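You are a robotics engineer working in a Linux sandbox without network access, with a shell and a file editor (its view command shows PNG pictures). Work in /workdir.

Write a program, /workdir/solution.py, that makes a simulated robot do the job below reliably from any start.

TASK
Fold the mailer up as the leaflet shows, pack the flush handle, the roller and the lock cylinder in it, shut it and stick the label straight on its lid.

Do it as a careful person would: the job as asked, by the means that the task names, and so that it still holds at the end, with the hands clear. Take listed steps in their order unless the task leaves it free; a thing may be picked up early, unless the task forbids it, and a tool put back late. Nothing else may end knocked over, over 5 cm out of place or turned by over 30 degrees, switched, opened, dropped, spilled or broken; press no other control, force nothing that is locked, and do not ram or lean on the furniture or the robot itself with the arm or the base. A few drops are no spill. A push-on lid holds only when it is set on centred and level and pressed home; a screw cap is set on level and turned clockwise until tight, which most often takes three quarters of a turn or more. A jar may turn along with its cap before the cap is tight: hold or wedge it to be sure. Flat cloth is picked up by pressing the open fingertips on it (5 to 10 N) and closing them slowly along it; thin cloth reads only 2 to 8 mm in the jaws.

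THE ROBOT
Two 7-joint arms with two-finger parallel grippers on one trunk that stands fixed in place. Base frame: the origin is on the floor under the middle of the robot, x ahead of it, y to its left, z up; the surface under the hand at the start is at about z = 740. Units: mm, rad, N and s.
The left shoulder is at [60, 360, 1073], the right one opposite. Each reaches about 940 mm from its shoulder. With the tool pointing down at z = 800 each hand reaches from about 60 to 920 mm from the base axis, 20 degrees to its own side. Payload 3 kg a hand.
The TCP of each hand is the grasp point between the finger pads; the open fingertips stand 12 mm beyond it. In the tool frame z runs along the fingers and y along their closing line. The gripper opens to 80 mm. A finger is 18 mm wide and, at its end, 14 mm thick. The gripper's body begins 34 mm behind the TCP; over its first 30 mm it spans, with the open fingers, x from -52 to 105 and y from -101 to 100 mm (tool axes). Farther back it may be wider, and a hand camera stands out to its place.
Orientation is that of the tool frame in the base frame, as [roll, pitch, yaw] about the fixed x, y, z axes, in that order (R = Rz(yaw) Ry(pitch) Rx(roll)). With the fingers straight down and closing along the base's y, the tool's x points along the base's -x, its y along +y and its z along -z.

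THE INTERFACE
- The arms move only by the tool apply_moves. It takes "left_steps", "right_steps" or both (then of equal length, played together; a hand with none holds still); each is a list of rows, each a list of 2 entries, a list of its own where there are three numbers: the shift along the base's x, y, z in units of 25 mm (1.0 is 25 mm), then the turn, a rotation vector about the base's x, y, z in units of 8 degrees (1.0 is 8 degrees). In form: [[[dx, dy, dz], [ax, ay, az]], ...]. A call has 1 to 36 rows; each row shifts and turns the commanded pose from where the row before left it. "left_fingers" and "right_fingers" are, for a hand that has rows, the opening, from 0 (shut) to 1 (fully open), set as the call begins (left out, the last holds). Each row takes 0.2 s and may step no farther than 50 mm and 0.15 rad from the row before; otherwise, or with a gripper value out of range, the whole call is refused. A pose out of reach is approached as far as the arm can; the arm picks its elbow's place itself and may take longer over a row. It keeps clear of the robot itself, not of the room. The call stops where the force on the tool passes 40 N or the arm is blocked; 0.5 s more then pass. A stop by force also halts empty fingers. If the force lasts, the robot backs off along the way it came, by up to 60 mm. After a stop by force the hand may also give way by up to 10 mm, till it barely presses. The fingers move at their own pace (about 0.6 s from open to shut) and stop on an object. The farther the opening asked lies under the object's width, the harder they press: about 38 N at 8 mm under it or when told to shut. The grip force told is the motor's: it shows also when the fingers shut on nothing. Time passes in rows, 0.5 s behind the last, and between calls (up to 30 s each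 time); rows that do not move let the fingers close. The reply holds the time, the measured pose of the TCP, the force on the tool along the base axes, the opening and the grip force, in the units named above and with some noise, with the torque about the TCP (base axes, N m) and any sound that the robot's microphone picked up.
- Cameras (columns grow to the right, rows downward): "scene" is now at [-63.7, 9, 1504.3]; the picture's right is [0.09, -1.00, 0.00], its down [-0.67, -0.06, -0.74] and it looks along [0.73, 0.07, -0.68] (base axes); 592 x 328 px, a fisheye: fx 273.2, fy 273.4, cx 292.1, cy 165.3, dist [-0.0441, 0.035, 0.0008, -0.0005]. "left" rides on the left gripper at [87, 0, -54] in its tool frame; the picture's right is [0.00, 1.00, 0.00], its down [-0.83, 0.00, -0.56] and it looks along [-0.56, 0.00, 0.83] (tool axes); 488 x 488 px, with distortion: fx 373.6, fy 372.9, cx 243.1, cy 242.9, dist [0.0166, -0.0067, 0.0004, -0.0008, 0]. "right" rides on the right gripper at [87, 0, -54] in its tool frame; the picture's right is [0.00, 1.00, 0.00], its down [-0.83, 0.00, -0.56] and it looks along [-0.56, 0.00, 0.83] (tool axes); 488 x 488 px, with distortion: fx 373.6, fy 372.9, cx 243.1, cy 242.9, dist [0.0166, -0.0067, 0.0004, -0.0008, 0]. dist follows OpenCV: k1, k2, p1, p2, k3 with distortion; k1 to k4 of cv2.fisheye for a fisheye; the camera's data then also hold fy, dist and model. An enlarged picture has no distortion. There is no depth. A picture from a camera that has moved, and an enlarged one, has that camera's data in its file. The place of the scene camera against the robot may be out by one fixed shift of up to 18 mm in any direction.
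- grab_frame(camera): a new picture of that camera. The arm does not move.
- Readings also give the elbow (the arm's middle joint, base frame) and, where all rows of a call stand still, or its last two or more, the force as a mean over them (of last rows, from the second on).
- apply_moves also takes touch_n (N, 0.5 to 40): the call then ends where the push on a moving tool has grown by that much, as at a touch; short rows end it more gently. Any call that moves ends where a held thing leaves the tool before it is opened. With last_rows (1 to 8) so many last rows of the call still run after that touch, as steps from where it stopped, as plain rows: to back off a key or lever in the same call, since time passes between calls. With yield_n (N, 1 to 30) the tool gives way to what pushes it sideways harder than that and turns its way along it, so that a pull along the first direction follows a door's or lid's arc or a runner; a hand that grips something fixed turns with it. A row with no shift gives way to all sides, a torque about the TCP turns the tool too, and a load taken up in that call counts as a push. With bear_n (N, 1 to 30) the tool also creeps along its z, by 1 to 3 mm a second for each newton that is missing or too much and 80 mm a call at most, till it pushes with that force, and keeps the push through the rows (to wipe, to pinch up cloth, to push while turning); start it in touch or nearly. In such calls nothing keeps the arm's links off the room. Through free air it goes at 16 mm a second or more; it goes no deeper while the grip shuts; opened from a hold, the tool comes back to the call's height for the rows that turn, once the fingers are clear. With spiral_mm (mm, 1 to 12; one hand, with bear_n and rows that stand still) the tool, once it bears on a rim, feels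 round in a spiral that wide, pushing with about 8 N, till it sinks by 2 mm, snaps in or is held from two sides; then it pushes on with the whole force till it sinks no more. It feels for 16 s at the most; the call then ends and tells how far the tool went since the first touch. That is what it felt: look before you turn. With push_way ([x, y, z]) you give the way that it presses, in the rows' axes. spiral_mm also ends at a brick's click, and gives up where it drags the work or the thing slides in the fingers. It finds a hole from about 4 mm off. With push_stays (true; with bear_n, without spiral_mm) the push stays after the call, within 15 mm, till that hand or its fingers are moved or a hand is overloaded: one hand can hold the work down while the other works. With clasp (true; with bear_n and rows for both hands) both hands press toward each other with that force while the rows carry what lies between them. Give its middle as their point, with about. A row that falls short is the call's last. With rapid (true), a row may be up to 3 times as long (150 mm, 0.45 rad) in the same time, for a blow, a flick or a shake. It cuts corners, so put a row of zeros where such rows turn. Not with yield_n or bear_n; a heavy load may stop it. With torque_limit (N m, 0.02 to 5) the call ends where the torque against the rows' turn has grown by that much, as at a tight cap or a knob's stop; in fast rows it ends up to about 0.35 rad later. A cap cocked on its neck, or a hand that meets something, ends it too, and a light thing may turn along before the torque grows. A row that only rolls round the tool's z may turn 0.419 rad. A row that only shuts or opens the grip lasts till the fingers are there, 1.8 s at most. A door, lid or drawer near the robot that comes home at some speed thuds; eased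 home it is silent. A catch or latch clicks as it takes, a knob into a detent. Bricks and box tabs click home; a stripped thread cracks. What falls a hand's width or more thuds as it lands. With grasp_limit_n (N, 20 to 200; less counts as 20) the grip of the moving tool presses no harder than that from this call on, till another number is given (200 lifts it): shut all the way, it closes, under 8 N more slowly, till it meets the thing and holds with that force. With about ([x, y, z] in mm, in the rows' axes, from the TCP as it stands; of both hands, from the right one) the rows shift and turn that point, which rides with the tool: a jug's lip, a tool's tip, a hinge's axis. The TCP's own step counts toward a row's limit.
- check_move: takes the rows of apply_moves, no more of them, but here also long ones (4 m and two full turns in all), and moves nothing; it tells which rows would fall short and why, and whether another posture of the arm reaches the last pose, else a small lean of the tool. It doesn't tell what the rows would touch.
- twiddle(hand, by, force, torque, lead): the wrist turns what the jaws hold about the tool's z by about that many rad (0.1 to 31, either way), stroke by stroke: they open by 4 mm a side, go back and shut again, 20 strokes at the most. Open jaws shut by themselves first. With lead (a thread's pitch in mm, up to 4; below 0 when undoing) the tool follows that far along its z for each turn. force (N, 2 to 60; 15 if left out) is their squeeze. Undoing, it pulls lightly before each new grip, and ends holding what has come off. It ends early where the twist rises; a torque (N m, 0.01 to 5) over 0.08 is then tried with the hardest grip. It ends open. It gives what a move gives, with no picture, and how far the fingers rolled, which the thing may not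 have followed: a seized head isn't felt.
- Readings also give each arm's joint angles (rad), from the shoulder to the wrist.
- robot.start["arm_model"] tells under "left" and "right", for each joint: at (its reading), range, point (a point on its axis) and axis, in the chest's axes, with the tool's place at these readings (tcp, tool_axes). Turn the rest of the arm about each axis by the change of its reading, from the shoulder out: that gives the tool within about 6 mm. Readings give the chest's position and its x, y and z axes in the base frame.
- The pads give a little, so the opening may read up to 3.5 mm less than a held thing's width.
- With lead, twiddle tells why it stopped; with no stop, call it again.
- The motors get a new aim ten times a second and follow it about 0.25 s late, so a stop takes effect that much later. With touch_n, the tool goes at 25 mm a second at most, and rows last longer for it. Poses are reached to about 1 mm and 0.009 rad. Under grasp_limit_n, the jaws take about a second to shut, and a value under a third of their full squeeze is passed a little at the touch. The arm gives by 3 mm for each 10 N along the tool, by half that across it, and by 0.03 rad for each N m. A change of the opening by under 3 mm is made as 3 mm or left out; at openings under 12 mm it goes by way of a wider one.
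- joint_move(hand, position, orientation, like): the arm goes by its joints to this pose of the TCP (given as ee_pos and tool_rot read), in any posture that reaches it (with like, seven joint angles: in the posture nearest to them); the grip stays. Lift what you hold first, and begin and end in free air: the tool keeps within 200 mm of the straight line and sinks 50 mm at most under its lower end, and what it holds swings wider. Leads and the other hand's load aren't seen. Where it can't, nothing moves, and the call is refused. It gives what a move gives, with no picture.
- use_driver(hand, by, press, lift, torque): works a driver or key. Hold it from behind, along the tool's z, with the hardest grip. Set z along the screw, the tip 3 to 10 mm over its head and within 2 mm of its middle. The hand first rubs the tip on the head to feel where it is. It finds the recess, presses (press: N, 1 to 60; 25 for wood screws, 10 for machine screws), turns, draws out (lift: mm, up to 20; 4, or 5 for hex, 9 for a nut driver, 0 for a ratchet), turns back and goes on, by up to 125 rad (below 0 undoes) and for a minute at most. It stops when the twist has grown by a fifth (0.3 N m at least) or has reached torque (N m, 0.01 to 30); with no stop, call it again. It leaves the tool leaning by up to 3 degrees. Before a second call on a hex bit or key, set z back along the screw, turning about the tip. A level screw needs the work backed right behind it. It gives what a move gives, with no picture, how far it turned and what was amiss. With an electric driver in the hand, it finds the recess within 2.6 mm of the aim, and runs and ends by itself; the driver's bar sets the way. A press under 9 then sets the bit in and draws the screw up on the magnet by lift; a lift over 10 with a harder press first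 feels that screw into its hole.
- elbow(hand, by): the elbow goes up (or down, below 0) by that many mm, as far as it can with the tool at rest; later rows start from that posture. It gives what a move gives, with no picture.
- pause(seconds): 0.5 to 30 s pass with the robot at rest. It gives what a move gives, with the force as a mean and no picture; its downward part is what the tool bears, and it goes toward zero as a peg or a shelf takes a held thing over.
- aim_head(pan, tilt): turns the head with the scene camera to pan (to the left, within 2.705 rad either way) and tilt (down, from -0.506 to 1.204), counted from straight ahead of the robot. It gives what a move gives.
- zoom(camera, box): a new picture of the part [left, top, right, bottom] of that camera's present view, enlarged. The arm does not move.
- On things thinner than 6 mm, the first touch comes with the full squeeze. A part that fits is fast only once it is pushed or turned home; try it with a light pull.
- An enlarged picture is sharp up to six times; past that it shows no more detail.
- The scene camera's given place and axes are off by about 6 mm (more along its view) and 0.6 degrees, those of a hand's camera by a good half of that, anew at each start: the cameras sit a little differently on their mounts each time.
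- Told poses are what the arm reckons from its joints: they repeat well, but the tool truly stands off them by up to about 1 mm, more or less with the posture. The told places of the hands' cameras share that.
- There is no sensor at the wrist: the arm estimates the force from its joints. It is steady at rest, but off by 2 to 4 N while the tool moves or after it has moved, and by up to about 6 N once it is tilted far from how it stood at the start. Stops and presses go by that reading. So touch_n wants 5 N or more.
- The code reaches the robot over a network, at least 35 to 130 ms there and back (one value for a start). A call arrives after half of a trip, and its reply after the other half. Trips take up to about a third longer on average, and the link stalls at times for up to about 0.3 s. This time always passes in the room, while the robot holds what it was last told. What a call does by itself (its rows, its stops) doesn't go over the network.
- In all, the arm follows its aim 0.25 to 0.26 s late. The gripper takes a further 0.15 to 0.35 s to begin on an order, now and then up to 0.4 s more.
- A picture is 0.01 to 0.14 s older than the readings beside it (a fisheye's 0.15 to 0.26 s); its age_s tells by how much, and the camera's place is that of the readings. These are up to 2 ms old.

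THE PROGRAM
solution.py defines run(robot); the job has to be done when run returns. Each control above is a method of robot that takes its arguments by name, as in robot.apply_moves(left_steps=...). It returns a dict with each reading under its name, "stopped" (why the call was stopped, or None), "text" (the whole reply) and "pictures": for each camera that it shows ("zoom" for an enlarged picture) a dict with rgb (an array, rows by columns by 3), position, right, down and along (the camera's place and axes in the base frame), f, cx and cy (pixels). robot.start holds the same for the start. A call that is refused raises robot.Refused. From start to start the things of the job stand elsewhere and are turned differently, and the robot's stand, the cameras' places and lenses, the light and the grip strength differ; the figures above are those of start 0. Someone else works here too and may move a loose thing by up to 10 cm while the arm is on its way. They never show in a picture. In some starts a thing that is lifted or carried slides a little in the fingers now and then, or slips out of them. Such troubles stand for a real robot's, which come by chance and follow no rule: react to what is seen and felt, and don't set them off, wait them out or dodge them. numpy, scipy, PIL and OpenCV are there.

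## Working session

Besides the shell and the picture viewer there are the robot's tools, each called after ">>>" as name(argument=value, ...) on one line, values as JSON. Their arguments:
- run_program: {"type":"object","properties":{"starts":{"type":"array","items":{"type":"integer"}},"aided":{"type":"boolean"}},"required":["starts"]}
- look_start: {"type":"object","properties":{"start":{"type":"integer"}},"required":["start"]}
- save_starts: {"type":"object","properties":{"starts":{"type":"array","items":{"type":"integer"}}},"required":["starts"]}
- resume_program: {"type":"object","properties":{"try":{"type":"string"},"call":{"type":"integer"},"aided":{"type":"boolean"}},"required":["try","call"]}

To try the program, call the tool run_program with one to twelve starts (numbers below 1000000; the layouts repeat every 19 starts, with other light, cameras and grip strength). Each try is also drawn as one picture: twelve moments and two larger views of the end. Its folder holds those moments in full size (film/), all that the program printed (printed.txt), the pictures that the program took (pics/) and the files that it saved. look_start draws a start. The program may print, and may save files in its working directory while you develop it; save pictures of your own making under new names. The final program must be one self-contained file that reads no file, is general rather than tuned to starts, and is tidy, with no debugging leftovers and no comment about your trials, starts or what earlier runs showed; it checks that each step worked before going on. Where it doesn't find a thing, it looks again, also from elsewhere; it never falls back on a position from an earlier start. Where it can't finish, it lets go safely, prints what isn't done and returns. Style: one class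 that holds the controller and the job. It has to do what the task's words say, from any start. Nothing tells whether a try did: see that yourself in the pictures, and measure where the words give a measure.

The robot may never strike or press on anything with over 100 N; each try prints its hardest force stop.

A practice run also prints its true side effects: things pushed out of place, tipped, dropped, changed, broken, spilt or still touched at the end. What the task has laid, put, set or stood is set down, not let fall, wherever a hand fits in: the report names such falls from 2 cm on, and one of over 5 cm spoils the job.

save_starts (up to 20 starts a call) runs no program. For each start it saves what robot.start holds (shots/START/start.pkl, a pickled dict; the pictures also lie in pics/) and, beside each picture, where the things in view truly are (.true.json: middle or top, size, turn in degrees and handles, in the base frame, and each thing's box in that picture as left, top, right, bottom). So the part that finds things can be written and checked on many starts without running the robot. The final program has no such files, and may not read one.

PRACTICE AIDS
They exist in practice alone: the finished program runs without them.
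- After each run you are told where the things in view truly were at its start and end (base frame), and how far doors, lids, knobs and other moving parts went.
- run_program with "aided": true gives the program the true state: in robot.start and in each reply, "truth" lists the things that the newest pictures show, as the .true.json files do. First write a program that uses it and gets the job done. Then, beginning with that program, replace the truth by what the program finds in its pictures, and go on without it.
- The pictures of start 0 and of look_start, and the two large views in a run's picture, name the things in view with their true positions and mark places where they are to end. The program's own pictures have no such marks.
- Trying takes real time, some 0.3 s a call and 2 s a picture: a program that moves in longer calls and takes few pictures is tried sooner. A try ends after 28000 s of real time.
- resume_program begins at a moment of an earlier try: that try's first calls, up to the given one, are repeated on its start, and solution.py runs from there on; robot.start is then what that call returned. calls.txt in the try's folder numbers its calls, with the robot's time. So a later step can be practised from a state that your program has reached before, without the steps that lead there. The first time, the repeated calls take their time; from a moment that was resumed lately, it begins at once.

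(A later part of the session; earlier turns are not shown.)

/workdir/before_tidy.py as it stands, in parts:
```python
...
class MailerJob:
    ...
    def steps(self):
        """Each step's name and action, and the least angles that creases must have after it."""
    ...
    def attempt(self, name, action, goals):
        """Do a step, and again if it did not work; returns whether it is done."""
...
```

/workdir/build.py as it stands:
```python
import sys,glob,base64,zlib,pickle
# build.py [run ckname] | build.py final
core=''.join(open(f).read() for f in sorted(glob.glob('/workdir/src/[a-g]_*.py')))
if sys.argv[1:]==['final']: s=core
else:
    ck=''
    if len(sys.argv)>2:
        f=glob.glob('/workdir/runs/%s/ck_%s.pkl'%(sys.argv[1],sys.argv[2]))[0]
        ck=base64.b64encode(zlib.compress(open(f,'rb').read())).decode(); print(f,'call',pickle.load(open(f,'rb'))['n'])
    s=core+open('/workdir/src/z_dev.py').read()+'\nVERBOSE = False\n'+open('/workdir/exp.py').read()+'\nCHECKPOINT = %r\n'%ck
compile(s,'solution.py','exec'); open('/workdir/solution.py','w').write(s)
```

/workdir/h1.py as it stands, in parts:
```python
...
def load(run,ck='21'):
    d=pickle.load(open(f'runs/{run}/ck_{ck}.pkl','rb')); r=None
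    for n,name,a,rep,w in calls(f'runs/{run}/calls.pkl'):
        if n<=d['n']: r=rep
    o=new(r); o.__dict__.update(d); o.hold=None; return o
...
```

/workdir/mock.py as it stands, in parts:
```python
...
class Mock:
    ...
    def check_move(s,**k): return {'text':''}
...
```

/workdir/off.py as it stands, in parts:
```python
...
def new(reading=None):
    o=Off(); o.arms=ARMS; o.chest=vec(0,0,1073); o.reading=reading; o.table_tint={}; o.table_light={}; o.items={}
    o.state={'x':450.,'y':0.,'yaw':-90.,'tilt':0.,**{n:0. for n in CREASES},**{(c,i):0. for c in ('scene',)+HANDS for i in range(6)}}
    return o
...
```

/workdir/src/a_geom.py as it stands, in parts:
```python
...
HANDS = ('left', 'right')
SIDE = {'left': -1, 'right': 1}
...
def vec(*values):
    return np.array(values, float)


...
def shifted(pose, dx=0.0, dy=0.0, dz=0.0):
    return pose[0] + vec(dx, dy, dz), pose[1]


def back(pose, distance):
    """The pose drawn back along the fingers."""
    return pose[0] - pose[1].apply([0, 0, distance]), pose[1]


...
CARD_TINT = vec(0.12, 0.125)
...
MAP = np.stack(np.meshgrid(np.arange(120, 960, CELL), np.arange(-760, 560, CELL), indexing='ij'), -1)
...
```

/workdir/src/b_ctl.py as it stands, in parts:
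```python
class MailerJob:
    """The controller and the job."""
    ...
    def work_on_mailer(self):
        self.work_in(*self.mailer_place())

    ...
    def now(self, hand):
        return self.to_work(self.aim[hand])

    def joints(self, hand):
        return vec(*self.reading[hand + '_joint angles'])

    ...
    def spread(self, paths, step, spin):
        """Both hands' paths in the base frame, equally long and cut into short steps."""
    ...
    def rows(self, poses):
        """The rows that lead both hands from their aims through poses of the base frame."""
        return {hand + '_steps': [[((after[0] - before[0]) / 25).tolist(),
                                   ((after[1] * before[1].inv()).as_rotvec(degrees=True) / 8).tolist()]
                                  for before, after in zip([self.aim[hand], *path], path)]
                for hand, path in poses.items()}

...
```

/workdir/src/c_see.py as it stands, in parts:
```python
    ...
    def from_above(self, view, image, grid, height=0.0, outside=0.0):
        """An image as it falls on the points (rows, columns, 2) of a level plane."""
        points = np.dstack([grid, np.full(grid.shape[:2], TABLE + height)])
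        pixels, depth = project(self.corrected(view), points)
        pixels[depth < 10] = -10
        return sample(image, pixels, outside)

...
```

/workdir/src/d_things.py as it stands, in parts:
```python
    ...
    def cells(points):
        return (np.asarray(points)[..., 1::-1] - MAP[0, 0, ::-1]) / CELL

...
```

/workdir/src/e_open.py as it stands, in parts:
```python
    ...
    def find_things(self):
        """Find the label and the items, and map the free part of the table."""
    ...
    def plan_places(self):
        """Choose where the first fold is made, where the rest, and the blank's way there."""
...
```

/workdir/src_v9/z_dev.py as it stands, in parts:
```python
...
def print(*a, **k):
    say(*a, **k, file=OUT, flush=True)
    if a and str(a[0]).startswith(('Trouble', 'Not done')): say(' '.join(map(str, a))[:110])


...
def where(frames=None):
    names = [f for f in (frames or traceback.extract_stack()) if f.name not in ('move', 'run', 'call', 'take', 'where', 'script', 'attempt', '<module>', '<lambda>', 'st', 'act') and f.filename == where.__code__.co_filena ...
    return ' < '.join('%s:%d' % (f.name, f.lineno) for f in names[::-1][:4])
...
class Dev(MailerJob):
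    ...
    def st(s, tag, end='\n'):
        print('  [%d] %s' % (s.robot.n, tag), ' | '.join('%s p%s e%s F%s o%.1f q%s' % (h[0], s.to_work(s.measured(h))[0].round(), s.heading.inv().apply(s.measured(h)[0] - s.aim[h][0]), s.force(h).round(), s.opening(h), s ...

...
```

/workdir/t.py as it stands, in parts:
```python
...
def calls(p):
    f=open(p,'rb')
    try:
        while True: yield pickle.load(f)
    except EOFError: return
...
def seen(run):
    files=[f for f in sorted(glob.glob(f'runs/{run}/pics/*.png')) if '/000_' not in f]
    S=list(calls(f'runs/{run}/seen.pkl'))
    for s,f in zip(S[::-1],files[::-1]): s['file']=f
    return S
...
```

View /workdir/runs/117_start7614/film.png

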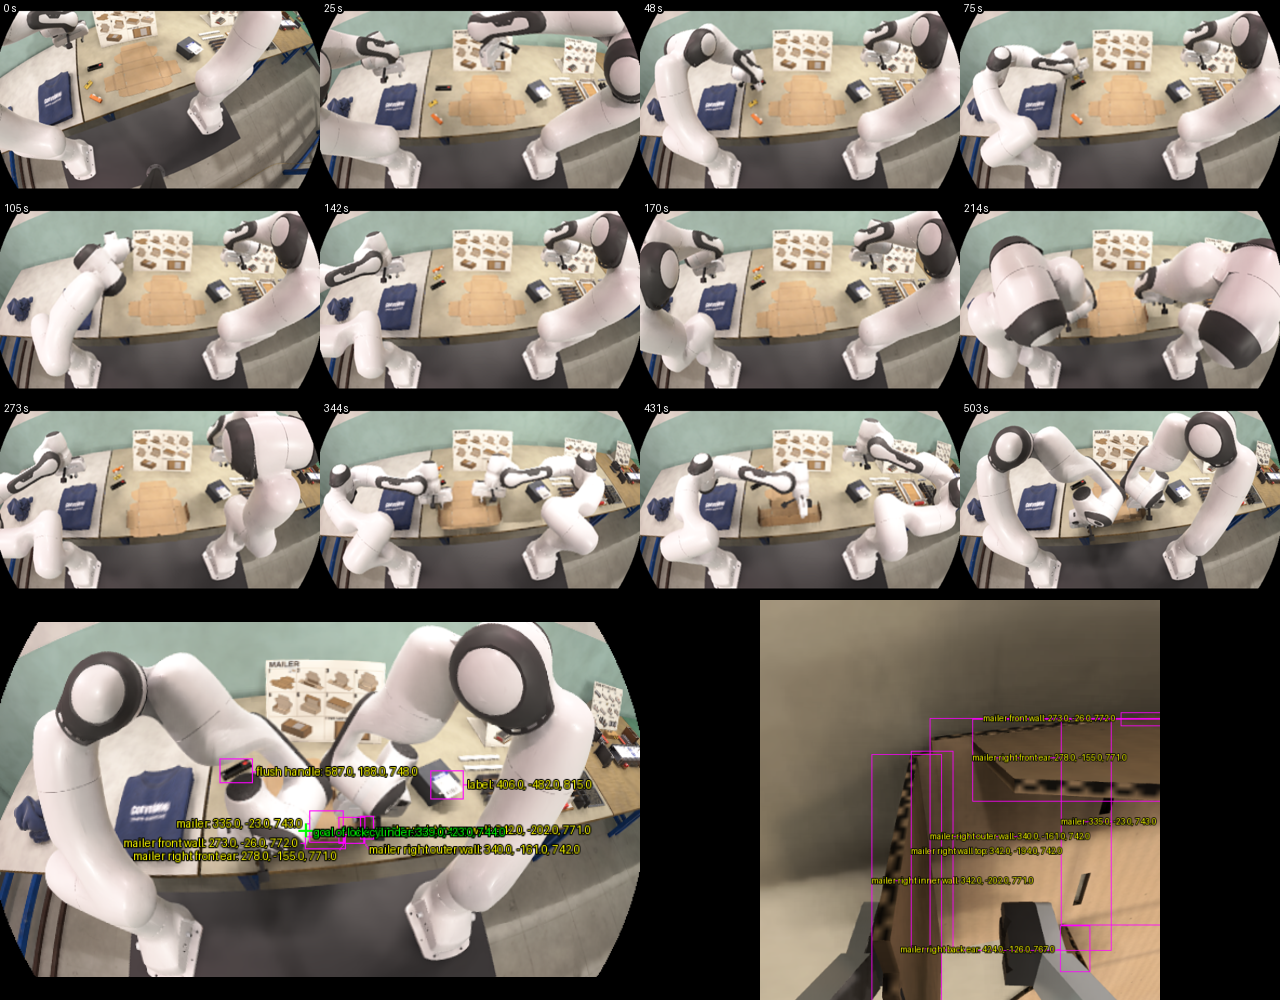

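```bash
cd /workdir; cp solution.py final_v10.py; cp -r src src_v10; tail -45 runs/117_start7614/calls.txt | tr '\n' ';'; echo; ls runs/117_start7614/pics | grep png | sort -n | tr '\n' ' '; echo; cat src/z_dev.py | head -120
```

```text
221 457.2 s apply_moves;222 457.9 s apply_moves;223 459.8 s joint_move;224 459.9 s check_move;225 461.1 s joint_move;226 461.2 s check_move;227 461.4 s check_move;228 462.6 s joint_move;229 462.7 s check_move;230 467.9 s apply_moves;231 468.9 s apply_moves;232 470.7 s apply_moves;233 474.5 s apply_moves;234 476.6 s apply_moves;235 477.4 s apply_moves;236 478.1 s apply_moves;237 478.9 s apply_moves;238 480.1 s apply_moves;239 480.9 s apply_moves;240 481.7 s apply_moves;241 482.4 s apply_moves;242 483.6 s apply_moves;243 484.4 s apply_moves;244 485.2 s apply_moves;245 485.9 s apply_moves;246 487.1 s apply_moves;247 487.9 s apply_moves;248 488.7 s apply_moves;249 489.4 s apply_moves;250 490.6 s apply_moves;251 491.4 s apply_moves;252 492.2 s apply_moves;253 492.9 s apply_moves;254 494.1 s apply_moves;255 494.9 s apply_moves;256 495.7 s apply_moves;257 496.4 s apply_moves;258 497.6 s apply_moves;259 498.4 s apply_moves;260 499.2 s apply_moves;261 499.9 s apply_moves;262 501.1 s apply_moves;263 501.9 s apply_moves;264 502.7 s apply_moves;265 503.4 s apply_moves;
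000_left.png 000_right.png 000_scene.png 003_scene.png 006_left.png 010_left.png 015_right.png 019_right.png 021_zoom.png 022_zoom.png 023_zoom.png 024_zoom.png 025_scene.png 026_zoom.png 027_zoom.png 028_zoom.png 032_left.png 034_left.png 045_left.png 052_left.png 054_left.png 065_left.png 072_left.png 074_left.png 085_left.png 088_zoom.png 117_zoom.png 127_zoom.png 128_zoom.png 135_zoom.png 152_zoom.png 157_zoom.png 175_zoom.png 182_zoom.png 195_zoom.png 199_zoom.png 215_zoom.png 219_zoom.png 236_zoom.png 239_zoom.png 252_zoom.png 257_zoom.png 


import pickle, base64, zlib, time, traceback
np.set_printoptions(precision=1, suppress=True, linewidth=200)


LOG = open('calls.pkl', 'wb'); SEEN = open('seen.pkl', 'wb'); OUT = open('log.txt', 'w'); say = print
def print(*a, **k):
    say(*a, **k, file=OUT, flush=True)
    if a and str(a[0]).startswith(('Trouble', 'Not done')): say(' '.join(map(str, a))[:110])


class Counter:
    def __init__(s, robot, n): s._r = robot; s.n = n; s.truth = {}; s.start = robot.start; s.Refused = robot.Refused; s.upd(robot.start)
    def upd(s, r):
        s.fresh = {t['name']: t for t in r.get('truth') or []}; s.truth.update(s.fresh)
    def __getattr__(s, name):
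        def call(**k):
            s.n += 1
            try: r = getattr(s._r, name)(**k)
            except s.Refused as e: print('  [%d] REFUSED' % s.n, name, str(e)[:160]); raise
            if name in ('zoom', 'grab_frame'): s.upd(r)
            elif name != 'check_move': pickle.dump((s.n, name, k, {a: b for a, b in r.items() if a not in ('pictures', 'truth', 'arm_model')}, where()), LOG); LOG.flush()
            if name == 'check_move': s.check = ' '.join('%s: %s' % (h, str(r.get(h + ' hand would fall short'))[:110]) for h in HANDS if r.get(h + ' hand would fall short'))
            return r
        return call


def where(frames=None):
    names = [f for f in (frames or traceback.extract_stack()) if f.name not in ('move', 'run', 'call', 'take', 'where', 'script', 'attempt', '<module>', '<lambda>', 'st', 'act') and f.filename == where.__code__.co_filename]
    return ' < '.join('%s:%d' % (f.name, f.lineno) for f in names[::-1][:4])
def true_name(n): return 'mailer ' + {'front': 'front wall', 'back': 'back wall', 'tuck': 'tuck flap'}.get(n, n.replace('wing', 'lid wing').replace('outer', 'outer wall').replace('inner', 'inner wall').replace('top', 'wall top'))
def short(n): return n.replace('left ', 'L').replace('right ', 'R').replace('front ear', 'fe').replace('back ear', 'be')


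class Dev(MailerJob):
    KEEP = ('state', 'aim', 'table_tint', 'table_light', 'items', 'overview', 'label', 'edge', 'stage', 'room', 'head_room', 'off_way', 'origin', 'heading', 'work', 'shown', 'backdrop', 'locked', 'fetched', 'taken', 'hold')
    shown = {}

    def force(s, h): return s.heading.inv().apply(s.reading[h + '_force'])

    def st(s, tag, end='\n'):
        print('  [%d] %s' % (s.robot.n, tag), ' | '.join('%s p%s e%s F%s o%.1f q%s' % (h[0], s.to_work(s.measured(h))[0].round(), s.heading.inv().apply(s.measured(h)[0] - s.aim[h][0]), s.force(h).round(), s.opening(h), s.joints(h)) for h in HANDS if not s.parked(h)), end=end)

    def take(s, r):
        super().take(r)
        if r['stopped']: s.st('STOP ' + r['stopped'][:90] + ' @ ' + where() + '\n       ')
        for l in r['text'].splitlines():
            if 'short' in l or 'reach' in l: print('  [%d] !' % s.robot.n, l[:200], where())
        if 'heard' in r['text']: print('  [%d]' % s.robot.n, [l for l in r['text'].splitlines() if 'heard' in l][0][:60], where())

    def move(s, paths=None, *a, **k):
        ok = super().move(paths, *a, **k)
        lag = max(np.linalg.norm(s.measured(h)[0] - s.aim[h][0]) for h in HANDS)
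        if lag > 14 or VERBOSE: s.st('lag ' + where())
        for h in HANDS:
            if paths and h in paths:
                e = s.follow(h, s.joints(h), [s.measured(h)])[1]
                if e < 0.45: print('  [%d] ease %s %.2f' % (s.robot.n, h, e), s.joints(h), where())
        return ok

    def park_in(s, h, posture):
        super().park_in(h, posture)
        print('  [%d] posture %s %d off %.2f' % (s.robot.n, h, [p is posture for p in POSTURES].index(True), np.abs(s.joints(h) - s.parked_joints(h, posture)).max()))

    def suit(s, h, path):
        r = super().suit(h, path); e = s.ease(h, path)
        if e < 0.7 or not r: print('  [%d] suit %s %.2f' % (s.robot.n, h, e), r, s.to_base(path[0])[0].round(), where())
        return r

    def can_reach(s, p):
        ok = super().can_reach(p)
        if not ok: print('  [%d] unreachable' % s.robot.n, s.robot.check)
        return ok

    def true_state(s, T=None):
        T = T or s.robot.fresh; out = {n: T[true_name(n)]['now'] for n in CREASES if true_name(n) in T}
        if 'mailer' in T: out.update(x=T['mailer']['centre'][0], y=T['mailer']['centre'][1], yaw=T['mailer']['yaw'], tilt=T['mailer']['tilt'])
        return out

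    def picture(s, camera, around=None):
        s.view = super().picture(camera, around); s.view['n'] = s.robot.n
        pickle.dump(dict(view={k: v for k, v in s.view.items() if k not in ('rgb', 'chroma', 'hidden')}, state=dict(s.state), truth=s.robot.fresh, where=where(), items=dict(s.items), locked=set(s.locked), label=s.label,
                         reading={k: v for k, v in s.reading.items() if k not in ('pictures', 'truth', 'arm_model')}, tint=s.table_tint, light=s.table_light), SEEN); SEEN.flush()
        return s.view

    def ang(s, tag='', cams=('scene',)):
        t = {}
        for c in cams: s.robot.grab_frame(camera=c); t.update(s.true_state())
        loc = s.to_work((vec(t['x'], t['y'], TABLE), NEUTRAL))[0][:2] if 'x' in t else ''
        print('  [%d] %s true:' % (s.robot.n, tag), loc, t.get('yaw'), t.get('tilt'), ' '.join('%s=%d' % (short(n), round(t[n])) for n in CREASES if n in t and abs(t[n] - s.shown.get(n, 0)) > 1.5))
        s.shown = {**s.shown, **t}

    def measure(s, views, changed=()):
        s.share = super().measure(views, changed); return s.share

    def look(s, changed=(), more=()):
        before = dict(s.state); T = dict(s.robot.fresh) if more else {}
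        try: super().look(changed, more)
        finally:
            t = s.true_state({**T, **s.robot.fresh})
            if not t:
                print('  [%d] look %.2f' % (s.robot.n, s.share), s.mailer_place(), ' '.join('%s=%d' % (short(n), round(s.state[n])) for n in CREASES if abs(s.state[n] - s.shown.get(n, 0)) > 2.5)); s.shown = dict(s.state)
            else:
                d = [wrap(s.state[k] - t[k]) for k in ('x', 'y', 'yaw')] if 'x' in t else []
                print('  [%d] look %.2f moved%s err%s' % (s.robot.n, s.share, vec(*[wrap(t.get(k, s.state[k]) - before[k]) for k in ('x', 'y', 'yaw')]), np.array(d)), 'tilt%d' % t['tilt'] if t.get('tilt') else '',
                      ' '.join('%s=%d(%+d)' % (short(n), round(t[n]), round(s.state[n] - t[n])) for n in CREASES if n in t and (n in changed or abs(t[n] - s.shown.get(n, 0)) > 3.5 or abs(s.state[n] - t[n]) > 6)))
                s.shown = {**s.shown, **t}

    def unmoved(s):
        r = super().unmoved()
        if not r: print('  [%d] NOT unmoved' % s.robot.n, s.mailer_place(), [s.true_state().get(k) for k in ('x', 'y', 'yaw')], where())
        return r

    def locate(s, name):
        r = super().locate(name); t = s.robot.truth.get(name)
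        if t and (VERBOSE or r > 4 or np.linalg.norm(s.items[name][:2] - t['centre'][:2]) > 7):
            print('  [%d] locate' % s.robot.n, name, s.items[name], 'changed %.0f' % r, 'err', s.items[name][:2] - t['centre'][:2], '%.0f' % wrap(s.items[name][2] - t['yaw'], 180))
        return r
```

```bash
cd /workdir && sed -n '120,$p' src/z_dev.py; ls *.py | tr '\n' ' '; cat t.py | head -50; grep -h "places\|work" runs/115_start5714/log.txt | head
```

```text
    def in_tray(s, name):
        r = super().in_tray(name); t = s.robot.fresh.get(name)
        print('  [%d] in_tray' % s.robot.n, name, r, t and (s.to_work((vec(*t['centre']), ACROSS))[0], t['tilt'], round(wrap(t['yaw'] - s.state['yaw'], 180))))
        return r

    def find_label(s, view, height, allowed=1):
        r = super().find_label(view, height, allowed); t = s.robot.fresh.get('label')
        print('  [%d] label' % s.robot.n, height, r, t and (s.to_work((vec(*t['centre']), ACROSS))[0] if height < 70 else t['centre'], t['yaw'], t['tilt'], 'rel %.0f' % wrap(t['yaw'] - s.true_state().get('yaw', 0))), 'mine %.1f' % wrap(r[2] - s.state['yaw']) if r is not None else '')
        return r

    def lay_label(s): print('  hold', s.hold); super().lay_label()

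    def cages(s, way):
        r = super().cages(way); print('  cages', len(way), r[:2]); return r

    def plan_places(s):
        way, work = super().plan_places(); print('  edge', s.edge, 'start', way[0], 'stage', way[-1], 'work', work, len(way)); return way, work

    def spare_place(s, name, lean):
        s.spot = super().spare_place(name, lean); print('  [%d] aside' % s.robot.n, name, s.items[name], s.spot, lean); return s.spot

    def save(s, name):
        d = {k: getattr(s, k) for k in s.KEEP if hasattr(s, k)}
        if d.get('overview'): d['overview'] = {**{k: v for k, v in d['overview'].items() if k not in ('chroma', 'card', 'hidden', 'dark')}, 'rgb': np.zeros(d['overview']['rgb'].shape, np.uint8)}
        d.update(n=s.robot.n, arms=s.arms, chest=s.chest, step=name)
        pickle.dump(d, open('ck_%s.pkl' % name, 'wb'))

    def attempt(s, name, action, goals):
        i = [n for n, _, _ in MailerJob.steps(s)].index(name)
        s.save('%02d' % i); print('%02d %s @%d t=%.0f cpu=%.0f' % (i, name, s.robot.n, s.reading['time'], time.process_time()))
        def act():
            try: action()
            except Exception as e:
                print('  [%d] raised at' % s.robot.n, where(traceback.extract_tb(e.__traceback__)), '' if isinstance(e, Trouble) else traceback.format_exc()); raise
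        return super().attempt(name, act, goals)

    def steps(s): return super().steps()[int(getattr(s, 'step', 0)):LAST + 1]


def run(robot):
    d = pickle.loads(zlib.decompress(base64.b64decode(CHECKPOINT))) if CHECKPOINT else {'n': 0}
    c = Counter(robot, d.pop('n'))
    if 'arms' in d: c.start = {**c.start, 'arm_model': d['arms']}
    job = Dev(c); job.__dict__.update(d)
    script(job)
    job.save('%02d' % (LAST + 1)); print('end @%d t=%.0f' % (job.robot.n, job.reading['time']))


def trace(j, cams=('scene',)):
    mv = j.move
    def move(*a, **k):
        ok = mv(*a, **k); j.st('m', ''); j.ang('', cams); return ok
    j.move = move


LAST = 99
def script(j): j.run()
b1.py b10.py b11.py b2.py b3.py b4.py b5.py b6.py b7.py b8.py b9.py before_tidy.py build.py c1.py c2.py c3.py c4.py c5.py crop.py d1.py dev.py e1.py e2.py e3.py e4.py e5.py ed.py exp.py f1.py f2.py f3.py final_v10.py g1.py g2.py g3.py g4.py h1.py h2.py h3.py h4.py h5.py h6.py h7.py h8.py h9.py i1.py i2.py i3.py ik.py lib0.py lib1.py lk.py mock.py model.py mont.py off.py opt1.py p1.py p2.py p3.py p4.py p5.py p6.py solution.py t.py t1.py t2.py t3.py t4.py t5.py t6.py t7.py unused.py from off import *
def calls(p):
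    f=open(p,'rb')
    try:
        while True: yield pickle.load(f)
    except EOFError: return
if __name__=='__main__':
  for k in (0,1,4,5):
    st=pickle.load(open(f'shots/{k}/start.pkl','rb')); o=new(st); o.arms=st['arm_model']; o.chest=vec(*st['chest position'])
    prev=st
    print('start',k)
    for n,name,a,r,w in calls(f'runs/089_start{k}/calls.pkl'):
        if name=='apply_moves':
            for h in HANDS:
                steps=a[h+'_steps']
                if np.abs(np.array(steps)).sum()<0.1: continue
                o.reading=prev; p,R=o.measured(h); poses=[]
                for d,t in steps: p=p+25*np.array(d); R=Rotation.from_rotvec(8*np.array(t),degrees=True)*R; poses.append((p,R))
                q,e=o.follow(h,vec(*prev[h+'_joint angles']),poses); qt=vec(*r[h+'_joint angles'])
                if np.abs(q-qt).max()>0.12: print(n,h[0],np.round(prev[h+'_joint angles'],1),'->',qt.round(1),'pred',q.round(1),'e %.2f'%e,'dt %.1f/%.1f'%(r['time']-prev['time'],len(steps)*.2+.6))
        prev=r
def seen(run):
    files=[f for f in sorted(glob.glob(f'runs/{run}/pics/*.png')) if '/000_' not in f]
    S=list(calls(f'runs/{run}/seen.pkl'))
    for s,f in zip(S[::-1],files[::-1]): s['file']=f
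    return S
def restore(s,run=None,ck=None):
    o=new(s['reading'])
    if ck: o.__dict__.update(pickle.load(open(f'runs/{run}/ck_{ck}.pkl','rb')))
    o.state={'tilt':0.,**s['state']}; o.items=dict(s['items']); o.locked=s['locked']; o.label=s['label']; o.table_tint=s['tint']; o.table_light=s['light']
    v=dict(s['view']); v['rgb']=cv2.imread(s['file'])[:,:,::-1].copy(); o.work_on_mailer()
    return o,o.prepare(v,v['camera'])
  edge 228.0 start [ 373.9 -122.2  -94.4] stage [422. -30. -60.] work [422. -10. -90.] 8
```

```bash
cd /workdir && python3 -c "
import cv2,numpy as np
a=cv2.imread('runs/117_start7614/pics/025_scene.png'); cv2.imwrite('v.png',cv2.resize(a,None,fx=2,fy=2,interpolation=cv2.INTER_CUBIC))"
```

```text
(no output)
```

View /workdir/v.png

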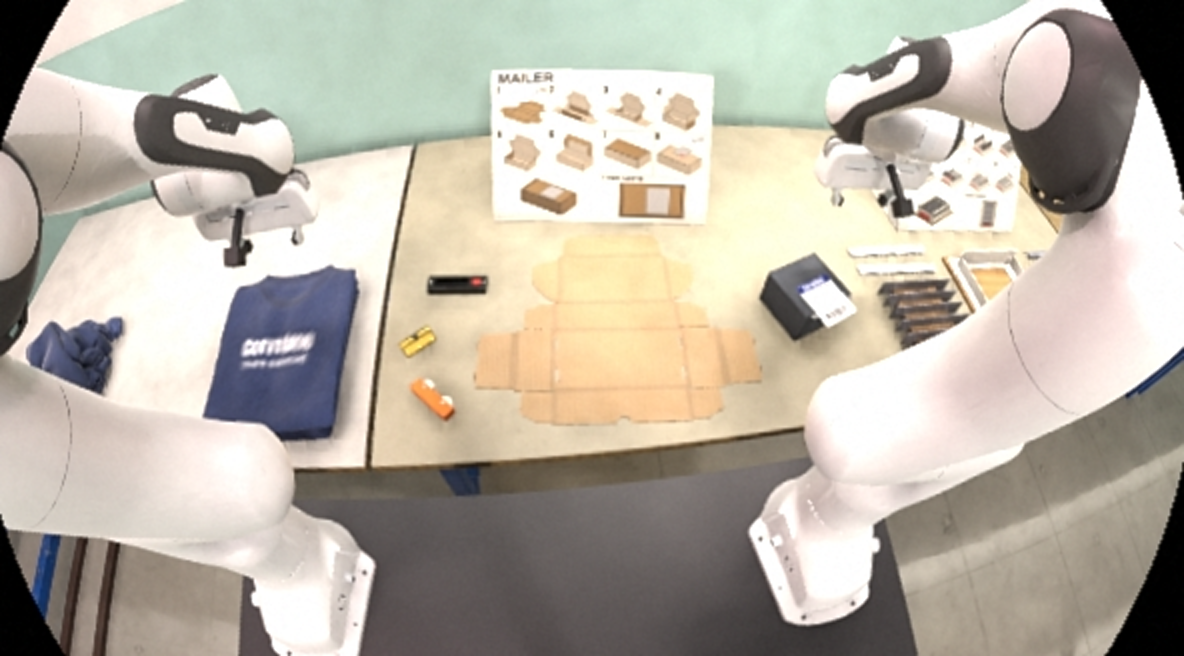

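```bash
cd /workdir && cat > exp.py <<'E'
def script(j):
    j.attempt(*MailerJob.steps(j)[0])
    j.find_things(); j.plan_places()
    pickle.dump((j.overview, j.state, j.table_tint, j.table_light, j.items, j.label, j.room, j.head_room, j.edge), open('map.pkl', 'wb'))
E
python3 build.py; python3 - <<'E'
import re
L=[l.split() for l in open('/workdir/runs/117_start666013/calls.txt')]
print(' '.join(f"{l[0]}:{l[1]}:{l[3][:2]}" for l in L[265:365]))
E
ls runs/117_start666013/pics | grep png | sort -n | tr '\n' ' '
```

```text
266:582.7:ap 267:583.5:ap 268:583.6:ch 269:587.2:ap 270:588.7:ap 271:590.3:ap 272:598.1:ap 273:601.1:ap 274:602.7:ap 275:604.8:ap 276:606.3:ap 277:608.9:ap 278:609.0:zo 279:609.4:ch 280:613.0:ap 281:614.0:ap 282:615.8:ap 283:620.0:ap 284:626.2:ap 285:627.4:ap 286:629.4:ap 287:630.6:ap 288:632.7:ap 289:634.5:ap 290:637.9:ap 291:639.7:ap 292:642.3:ap 293:643.5:ap 294:644.7:ap 295:645.9:ap 296:647.1:ap 297:648.3:ap 298:649.4:ap 299:652.7:ap 300:655.7:ap 301:658.2:ap 302:659.5:ap 303:660.9:ap 304:662.5:ap 305:663.9:ap 306:667.0:ap 307:667.2:zo 308:672.1:jo 309:672.2:ch 310:676.3:ap 311:676.4:zo 312:677.8:ap 313:679.4:ap 314:679.5:ch 315:682.9:ap 316:684.3:ap 317:686.3:ap 318:687.1:ap 319:693.3:ap 320:694.5:ap 321:696.5:ap 322:697.8:ap 323:699.8:ap 324:701.6:ap 325:705.1:ap 326:707.7:ap 327:710.3:ap 328:711.5:ap 329:712.7:ap 330:713.9:ap 331:715.5:ap 332:717.2:ap 333:719.9:ap 334:721.5:ap 335:724.7:ap 336:727.3:ap 337:730.1:ap 338:733.1:ap 339:735.7:ap 340:738.3:ap 341:739.5:ap 342:740.9:ap 343:742.5:ap 344:743.9:ap 345:745.0:ap 346:749.0:ap 347:749.1:zo 348:749.4:ch 349:753.4:ap 350:753.5:zo 351:755.0:ap 352:756.6:ap 353:756.7:ch 354:761.0:ap 355:762.2:ap 356:764.0:ap 357:771.9:ap 358:777.6:ap 359:779.2:ap 360:780.8:ap 361:782.0:ap 362:783.6:ap 363:785.0:ap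 364:789.6:ap 365:789.8:ch
000_left.png 000_right.png 000_scene.png 003_scene.png 006_left.png 010_left.png 015_right.png 019_right.png 021_zoom.png 022_zoom.png 023_zoom.png 024_zoom.png 025_scene.png 026_zoom.png 027_zoom.png 028_zoom.png 032_left.png 034_left.png 045_left.png 049_left.png 051_left.png 062_left.png 069_left.png 071_left.png 082_left.png 085_zoom.png 096_zoom.png 105_zoom.png 106_zoom.png 112_zoom.png 129_zoom.png 134_zoom.png 152_zoom.png 159_zoom.png 172_zoom.png 176_zoom.png 192_zoom.png 197_zoom.png 213_zoom.png 218_zoom.png 231_zoom.png 234_zoom.png 254_zoom.png 257_zoom.png 277_zoom.png 281_zoom.png 301_zoom.png 305_zoom.png 320_zoom.png 350_zoom.png 355_zoom.png 393_zoom.png 396_zoom.png 414_left.png 416_zoom.png 420_zoom.png 434_zoom.png 438_zoom.png 451_zoom.png 454_left.png 456_left.png 462_zoom.png 470_left.png 472_zoom.png 475_left.png 477_left.png 484_zoom.png 492_left.png 494_zoom.png 497_left.png 499_left.png 505_zoom.png 514_left.png 516_zoom.png 519_zoom.png 536_left.png 538_zoom.png 543_zoom.png 554_left.png 556_zoom.png 557_zoom.png 558_zoom.png 563_right.png 583_zoom.png 591_zoom.png 592_zoom.png 593_zoom.png 598_zoom.png 615_zoom.png 
```

>>> run_program(starts=[7614], aided=false)

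```text
start 7614: the program ran to its end; ended at 30 s after 25 calls; force stops 0; side effects: none; picture: runs/118_start7614/film.png
truly, at the start (base frame, mm): mailer middle [374.0, -122.0, 741.0], turned -94.0 degrees; flush handle middle [553.0, 147.0, 748.0], turned -97.0 degrees; mailer inside top [378.0, -122.0, 743.0], turned -94.0 degrees; roller middle [328.0, 180.0, 748.0], turned 45.0 degrees; lock cylinder middle [436.0, 212.0, 747.0], turned -56.0 degrees; label middle [406.0, -482.0, 815.0], turned -69.0 degrees; mailer left lid wing middle [554.0, -17.0, 741.0], turned to 0.0 degrees (shut 90.0, open 0.0); mailer left inner wall middle [390.0, 81.0, 741.0], turned to 0.0 degrees (shut 90.0, open 0.0); mailer left back ear middle [469.0, 1.0, 741.0], turned to 0.0 degrees (shut 90.0, open 0.0); mailer left wall top middle [388.0, 49.0, 741.0], turned to 0.0 degrees (shut 90.0, open 0.0); leaflet middle [785.0, -140.0, 873.0], turned -97.0 degrees; mailer right lid wing middle [536.0, -253.0, 741.0], turned to 0.0 degrees (shut 90.0, open 0.0); mailer left outer wall middle [385.0, 16.0, 741.0], turned to 0.0 degrees (shut 90.0, open 0.0); mailer tuck flap middle [625.0, -141.0, 741.0], turned to -0.0 degrees (shut 90.0, open 0.0); mailer right back ear middle [449.0, -258.0, 741.0], turned to 0.0 degrees (shut 90.0, open 0.0); mailer lid middle [544.0, -135.0, 741.0], turned to -0.0 degrees (shut 90.0, open 0.0)
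truly, at the end (base frame, mm): mailer middle [374.0, -122.0, 741.0], turned -94.0 degrees; flush handle middle [553.0, 147.0, 748.0], turned -97.0 degrees; mailer inside top [378.0, -122.0, 743.0], turned -94.0 degrees; roller middle [328.0, 180.0, 748.0], turned 45.0 degrees; lock cylinder middle [436.0, 212.0, 747.0], turned -56.0 degrees; label middle [406.0, -482.0, 815.0], turned -69.0 degrees; label feeder middle [441.0, -468.0, 777.0], turned -69.0 degrees; folded blue work t-shirt middle [458.0, 480.0, 769.0], turned -89.0 degrees; folded blue work t-shirt middle [453.0, 482.0, 749.0], turned -91.0 degrees; louvre slat middle [461.0, -745.0, 764.0], turned -90.0 degrees; louvre slat middle [431.0, -745.0, 764.0], turned -90.0 degrees; louvre slat middle [401.0, -745.0, 764.0], turned -90.0 degrees; white keeper strip middle [521.0, -740.0, 746.0], turned -1.0 degrees; louvre slat middle [371.0, -745.0, 764.0], turned -90.0 degrees; mailer right inner wall middle [358.0, -324.0, 741.0], turned to 0.0 degrees (shut 90.0, open 0.0); white keeper strip middle [573.0, -740.0, 746.0], turned 1.0 degrees
truly, parts that move: mailer left lid wing turns from 90 (shut) to 0 (open) degrees: 0 at the start, 0 to 0 on the way, 0 at the end; mailer left inner wall turns from 90 (shut) to 0 (open) degrees: 0 at the start, 0 to 0 on the way, 0 at the end; mailer left back ear turns from 90 (shut) to 0 (open) degrees: 0 at the start, 0 to 0 on the way, 0 at the end; mailer left wall top turns from 90 (shut) to 0 (open) degrees: 0 at the start, 0 to 0 on the way, 0 at the end; mailer right lid wing turns from 90 (shut) to 0 (open) degrees: 0 at the start, 0 to 0 on the way, 0 at the end; mailer left outer wall turns from 90 (shut) to 0 (open) degrees: 0 at the start, 0 to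 0 on the way, 0 at the end; mailer tuck flap turns from 90 (shut) to 0 (open) degrees: -0 at the start, -0 to -0 on the way, -0 at the end; mailer right back ear turns from 90 (shut) to 0 (open) degrees: 0 at the start, 0 to 0 on the way, 0 at the end
```

```bash
cd /workdir && python3 build.py final; cat runs/118_start7614/log.txt; cat off.py; cat > m1.py <<'E'
from t import *
ov,state,tt,tl,items,label,room,hr,edge=pickle.load(open('runs/118_start7614/map.pkl','rb'))
s=[x for x in calls('runs/118_start7614/seen.pkl')][-1]
o=new(s['reading']); o.state=state;o.table_tint=tt;o.table_light=tl;o.items=items;o.label=label
view=ov
top=o.from_above(view,view['rgb'],MAP)
red,yellow,light=np.moveaxis(o.from_above(view,view['chroma'],MAP,outside=np.nan),-1,0)
tint=np.dstack([red,yellow])-tt['scene']; level=np.clip(tint@CARD_TINT/(CARD_TINT@CARD_TINT),0,1.3)
odd=np.linalg.norm(tint-level[...,None]*CARD_TINT,axis=-1)
print(tt['scene'],tl['scene'],np.exp(tl['scene']))
g=lambda a: np.dstack([np.uint8(np.clip(np.nan_to_num(a),0,1)*255)]*3)
ims=[top[:,:,::-1],g(odd/0.1),g((light-tl['scene'])+0.5),np.where((room>0)[...,None],top[:,:,::-1],top[:,:,::-1]//3)]
ims=[cv2.resize(i[::-1,::-1],None,fx=2,fy=2,interpolation=cv2.INTER_NEAREST) for i in ims]
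cv2.imwrite('v.png',np.vstack([np.hstack(ims[:2]),np.hstack(ims[2:])]))
E
python3 m1.py
python3 - <<'E'
import cv2,numpy as np
F=['runs/117_start666013/pics/350_zoom.png','runs/117_start666013/pics/514_left.png','runs/117_start666013/pics/615_zoom.png']
I=[cv2.imread('/workdir/'+f) for f in F]; I=[cv2.resize(i,(int(i.shape[1]*480/i.shape[0]),480)) for i in I]
cv2.imwrite('/workdir/vb.png',np.hstack(I))
E
```

```text
00 finding the blank @0 t=0 cpu=1
  [20] look 0.77 [ 374.5 -120.8  -94.4] 
  [21] label 75.0 [ 406.6 -479.   290.1] None mine 24.5
  edge 228.0 start [ 374.5 -120.8  -94.4] stage [312. -50. -90.] work [332. -10. -90.] 8
end @25 t=28
# offline harness
import json,pickle,glob,time,sys
exec(open('/workdir/src/a_geom.py').read())
np.set_printoptions(precision=2,suppress=True,linewidth=200)
exec(''.join(open(f).read() for f in sorted(glob.glob('/workdir/src/[b-g]_*.py'))))
ARMS=pickle.load(open('/workdir/shots/8/start.pkl','rb'))['arm_model']
class Off(MailerJob):
    def __init__(s): s.work_in(0,0,-90)
from dev import load
def measured(s,h): return np.array(s.reading[h+'_ee_pos']), Rotation.from_euler('xyz',s.reading[h+'_tool_rot'])
Off.measured=measured
def new(reading=None):
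    o=Off(); o.arms=ARMS; o.chest=vec(0,0,1073); o.reading=reading; o.table_tint={}; o.table_light={}; o.items={}
    o.state={'x':450.,'y':0.,'yaw':-90.,'tilt':0.,**{n:0. for n in CREASES},**{(c,i):0. for c in ('scene',)+HANDS for i in range(6)}}
    return o
def shot(k):
    st=pickle.load(open(f'/workdir/shots/{k}/start.pkl','rb')); o=new(st)
    T={}
    for c in ('left','right','scene'): T.update({t['name']:t for t in json.load(open(f'/workdir/shots/{k}/pics/000_{c}.true.json'))['things']})
    return o,T
def overlay(o,v):
    im=v['rgb'][:,:,::-1].copy(); cam=o.corrected(v); F=panel_frames(o.state)
    im[v['hidden']]=(im[v['hidden']]*0.6).astype(np.uint8)
    for n in PANELS:
        p,d=project(cam,panel_points(F,n,PANELS[n][3]))
        if d.min()>10: cv2.polylines(im,[np.round(p*16).astype(np.int32)],True,(255,80,0),1,cv2.LINE_AA,4)
    return im
[0.08 0.16] 5.373668 215.65248
```

View /workdir/v.png

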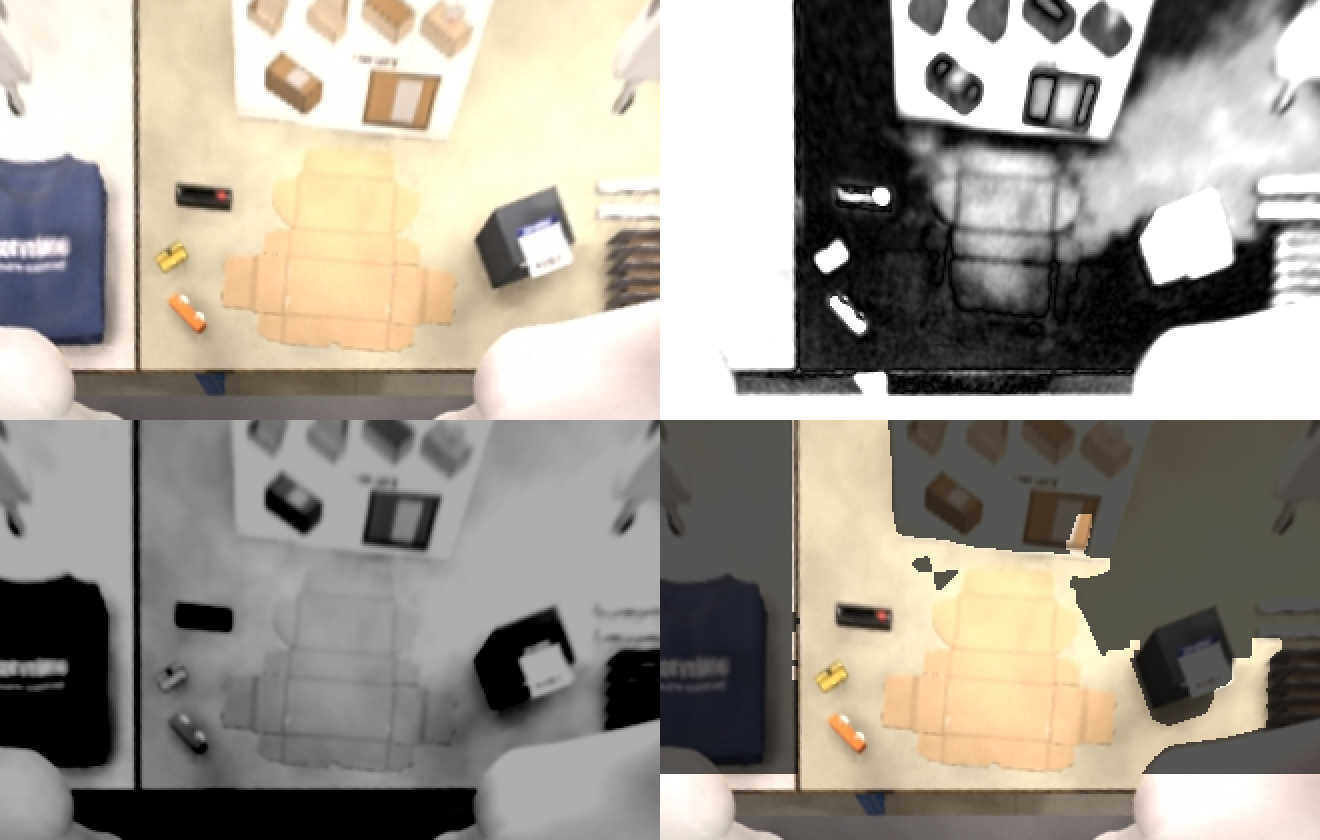

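View /workdir/vb.png

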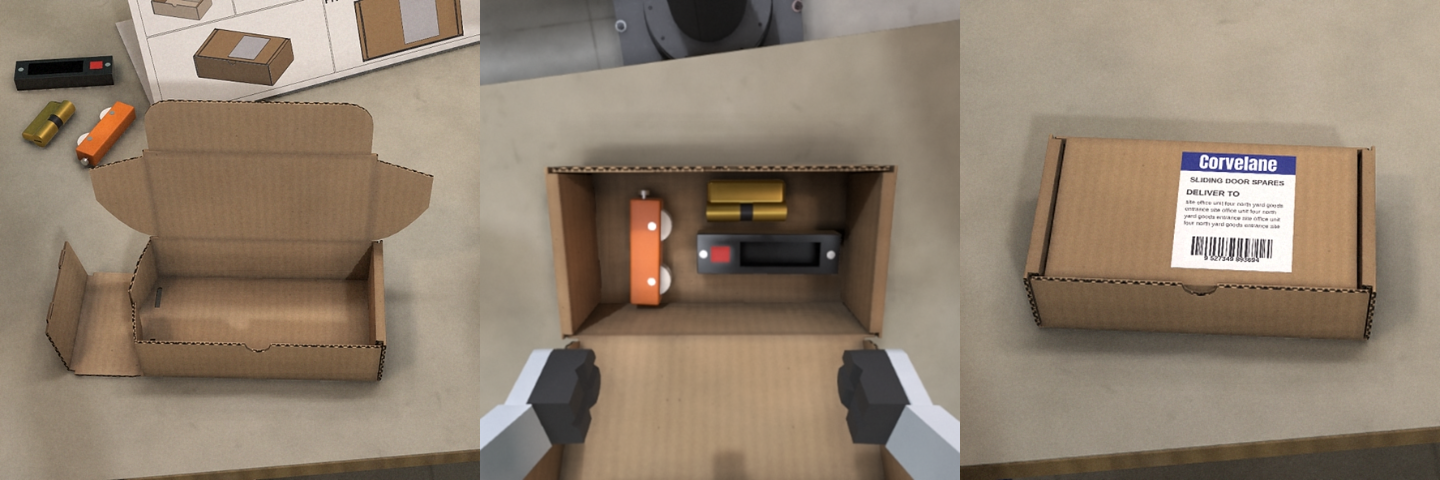

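```bash
cd /workdir
cat > m2.py <<'E'
exec(open('m1.py').read())
for p in [(300,100),(500,60),(600,60),(650,-300),(560,-300),(650,-380),(750,-400),(850,-450),(740,-100),(740,-20),(850,-120),(700,400),(280,450),(550,-120),(620,-130)]:
    c=np.round(o.cells(vec(*p))).astype(int); print(p,top[c[1],c[0]],tint[c[1],c[0]],'%.3f'%odd[c[1],c[0]])
import glob
for f in sorted(glob.glob('runs/11[0-7]_start*/pics/003_scene.png')):
    a=cv2.imread(f)[80:200,200:400]; print(f.split('/')[1][4:].replace('start',''),np.percentile(a[...,2],50).round(),(a[...,2]>250).mean().round(2),end=' | ')
E
python3 m2.py
cat > exp.py <<'E'
def script(j):
    j.state.update(x=335., y=-23., yaw=-88.); j.work_on_mailer()
    j.st('now'); say(j.reading['text'][-900:])
    for h in HANDS:
        say(h, j.joints(h), np.array(j.arms[h]['range']).T)
        for name, pose in [('back50', back(j.now(h), 50)), ('up60', shifted(j.now(h), dz=60)), ('up+y', shifted(j.now(h), dy=30, dz=60)), ('up+out', shifted(j.now(h), dx=SIDE[h] * 40, dz=60)), ('out', shifted(j.now(h), dx=SIDE[h] * 60))]:
            r = j.robot.check_move(**j.rows(j.spread({h: pose}, 15, 0.1)))
            say(h, name, r.get(h + ' hand would fall short'))
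E
python3 build.py
```

```text
[0.08 0.16] 5.373668 215.65248
(300, 100) [219 200 170] [ 0.01 -0.01] 0.008
(500, 60) [255 236 201] [-0.01 -0.01] 0.008
(600, 60) [255 239 202] [-0.01 -0.  ] 0.013
(650, -300) [255 240 200] [-0.02  0.01] 0.027
(560, -300) [255 253 213] [-0.07  0.  ] 0.073
(650, -380) [254 251 210] [-0.07  0.01] 0.073
(750, -400) [255 251 210] [-0.06  0.01] 0.062
(850, -450) [253 237 201] [-0.02 -0.  ] 0.019
(740, -100) [254 253 253] [-0.08 -0.16] 0.182
(740, -20) [255 255 245] [-0.07 -0.11] 0.128
(850, -120) [255 255 255] [-0.08 -0.16] 0.182
(700, 400) [255 255 252] [-0.08 -0.15] 0.168
(280, 450) [41 43 61] [-0.11 -0.47] 0.477
(550, -120) [254 239 181] [-0.02  0.11] 0.086
(620, -130) [255 243 183] [-0.03  0.11] 0.100
3800 184.0 0.0 | 3801 208.0 0.03 | 3803 190.0 0.0 | 3804 145.0 0.0 | 3806 209.0 0.01 | 3807 178.0 0.01 | 3808 170.0 0.0 | 3810 130.0 0.0 | 3811 154.0 0.0 | 3813 215.0 0.04 | 3815 178.0 0.01 | 3816 168.0 0.0 | 3800 184.0 0.0 | 3803 189.0 0.0 | 3800 184.0 0.0 | 3803 190.0 0.0 | 3819 154.0 0.0 | 3822 184.0 0.0 | 3838 191.0 0.0 | 3841 170.0 0.0 | 3822 184.0 0.0 | 3838 192.0 0.0 | 3822 184.0 0.0 | 3838 192.0 0.0 | 3857 178.0 0.0 | 3860 159.0 0.0 | 3876 213.0 0.06 | 3879 160.0 0.0 | 5700 210.0 0.02 | 5701 171.0 0.0 | 5702 150.0 0.0 | 5703 186.0 0.0 | 5705 197.0 0.03 | 5707 165.0 0.01 | 5709 166.0 0.0 | 5712 147.0 0.0 | 5714 174.0 0.0 | 5716 190.0 0.0 | 5717 196.0 0.02 | 5718 161.0 0.0 | 7600 183.0 0.0 | 7601 164.0 0.0 | 7602 165.0 0.0 | 7603 152.0 0.0 | 7604 166.0 0.0 | 7605 213.0 0.04 | 7606 169.0 0.0 | 7608 136.0 0.0 | 7610 167.0 0.0 | 7611 206.0 0.01 | 7613 153.0 0.0 | 7615 158.0 0.0 | 135791 174.0 0.0 | 402677 131.0 0.0 | 48213 188.0 0.0 | 666013 167.0 0.0 | 7607 167.0 0.0 | 7609 173.0 0.0 | 7612 211.0 0.04 | 7614 249.0 0.49 | 7616 157.0 0.0 | 7617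 161.0 0.0 | 7618 171.0 0.0 | 918274 146.0 0.0 | 
```

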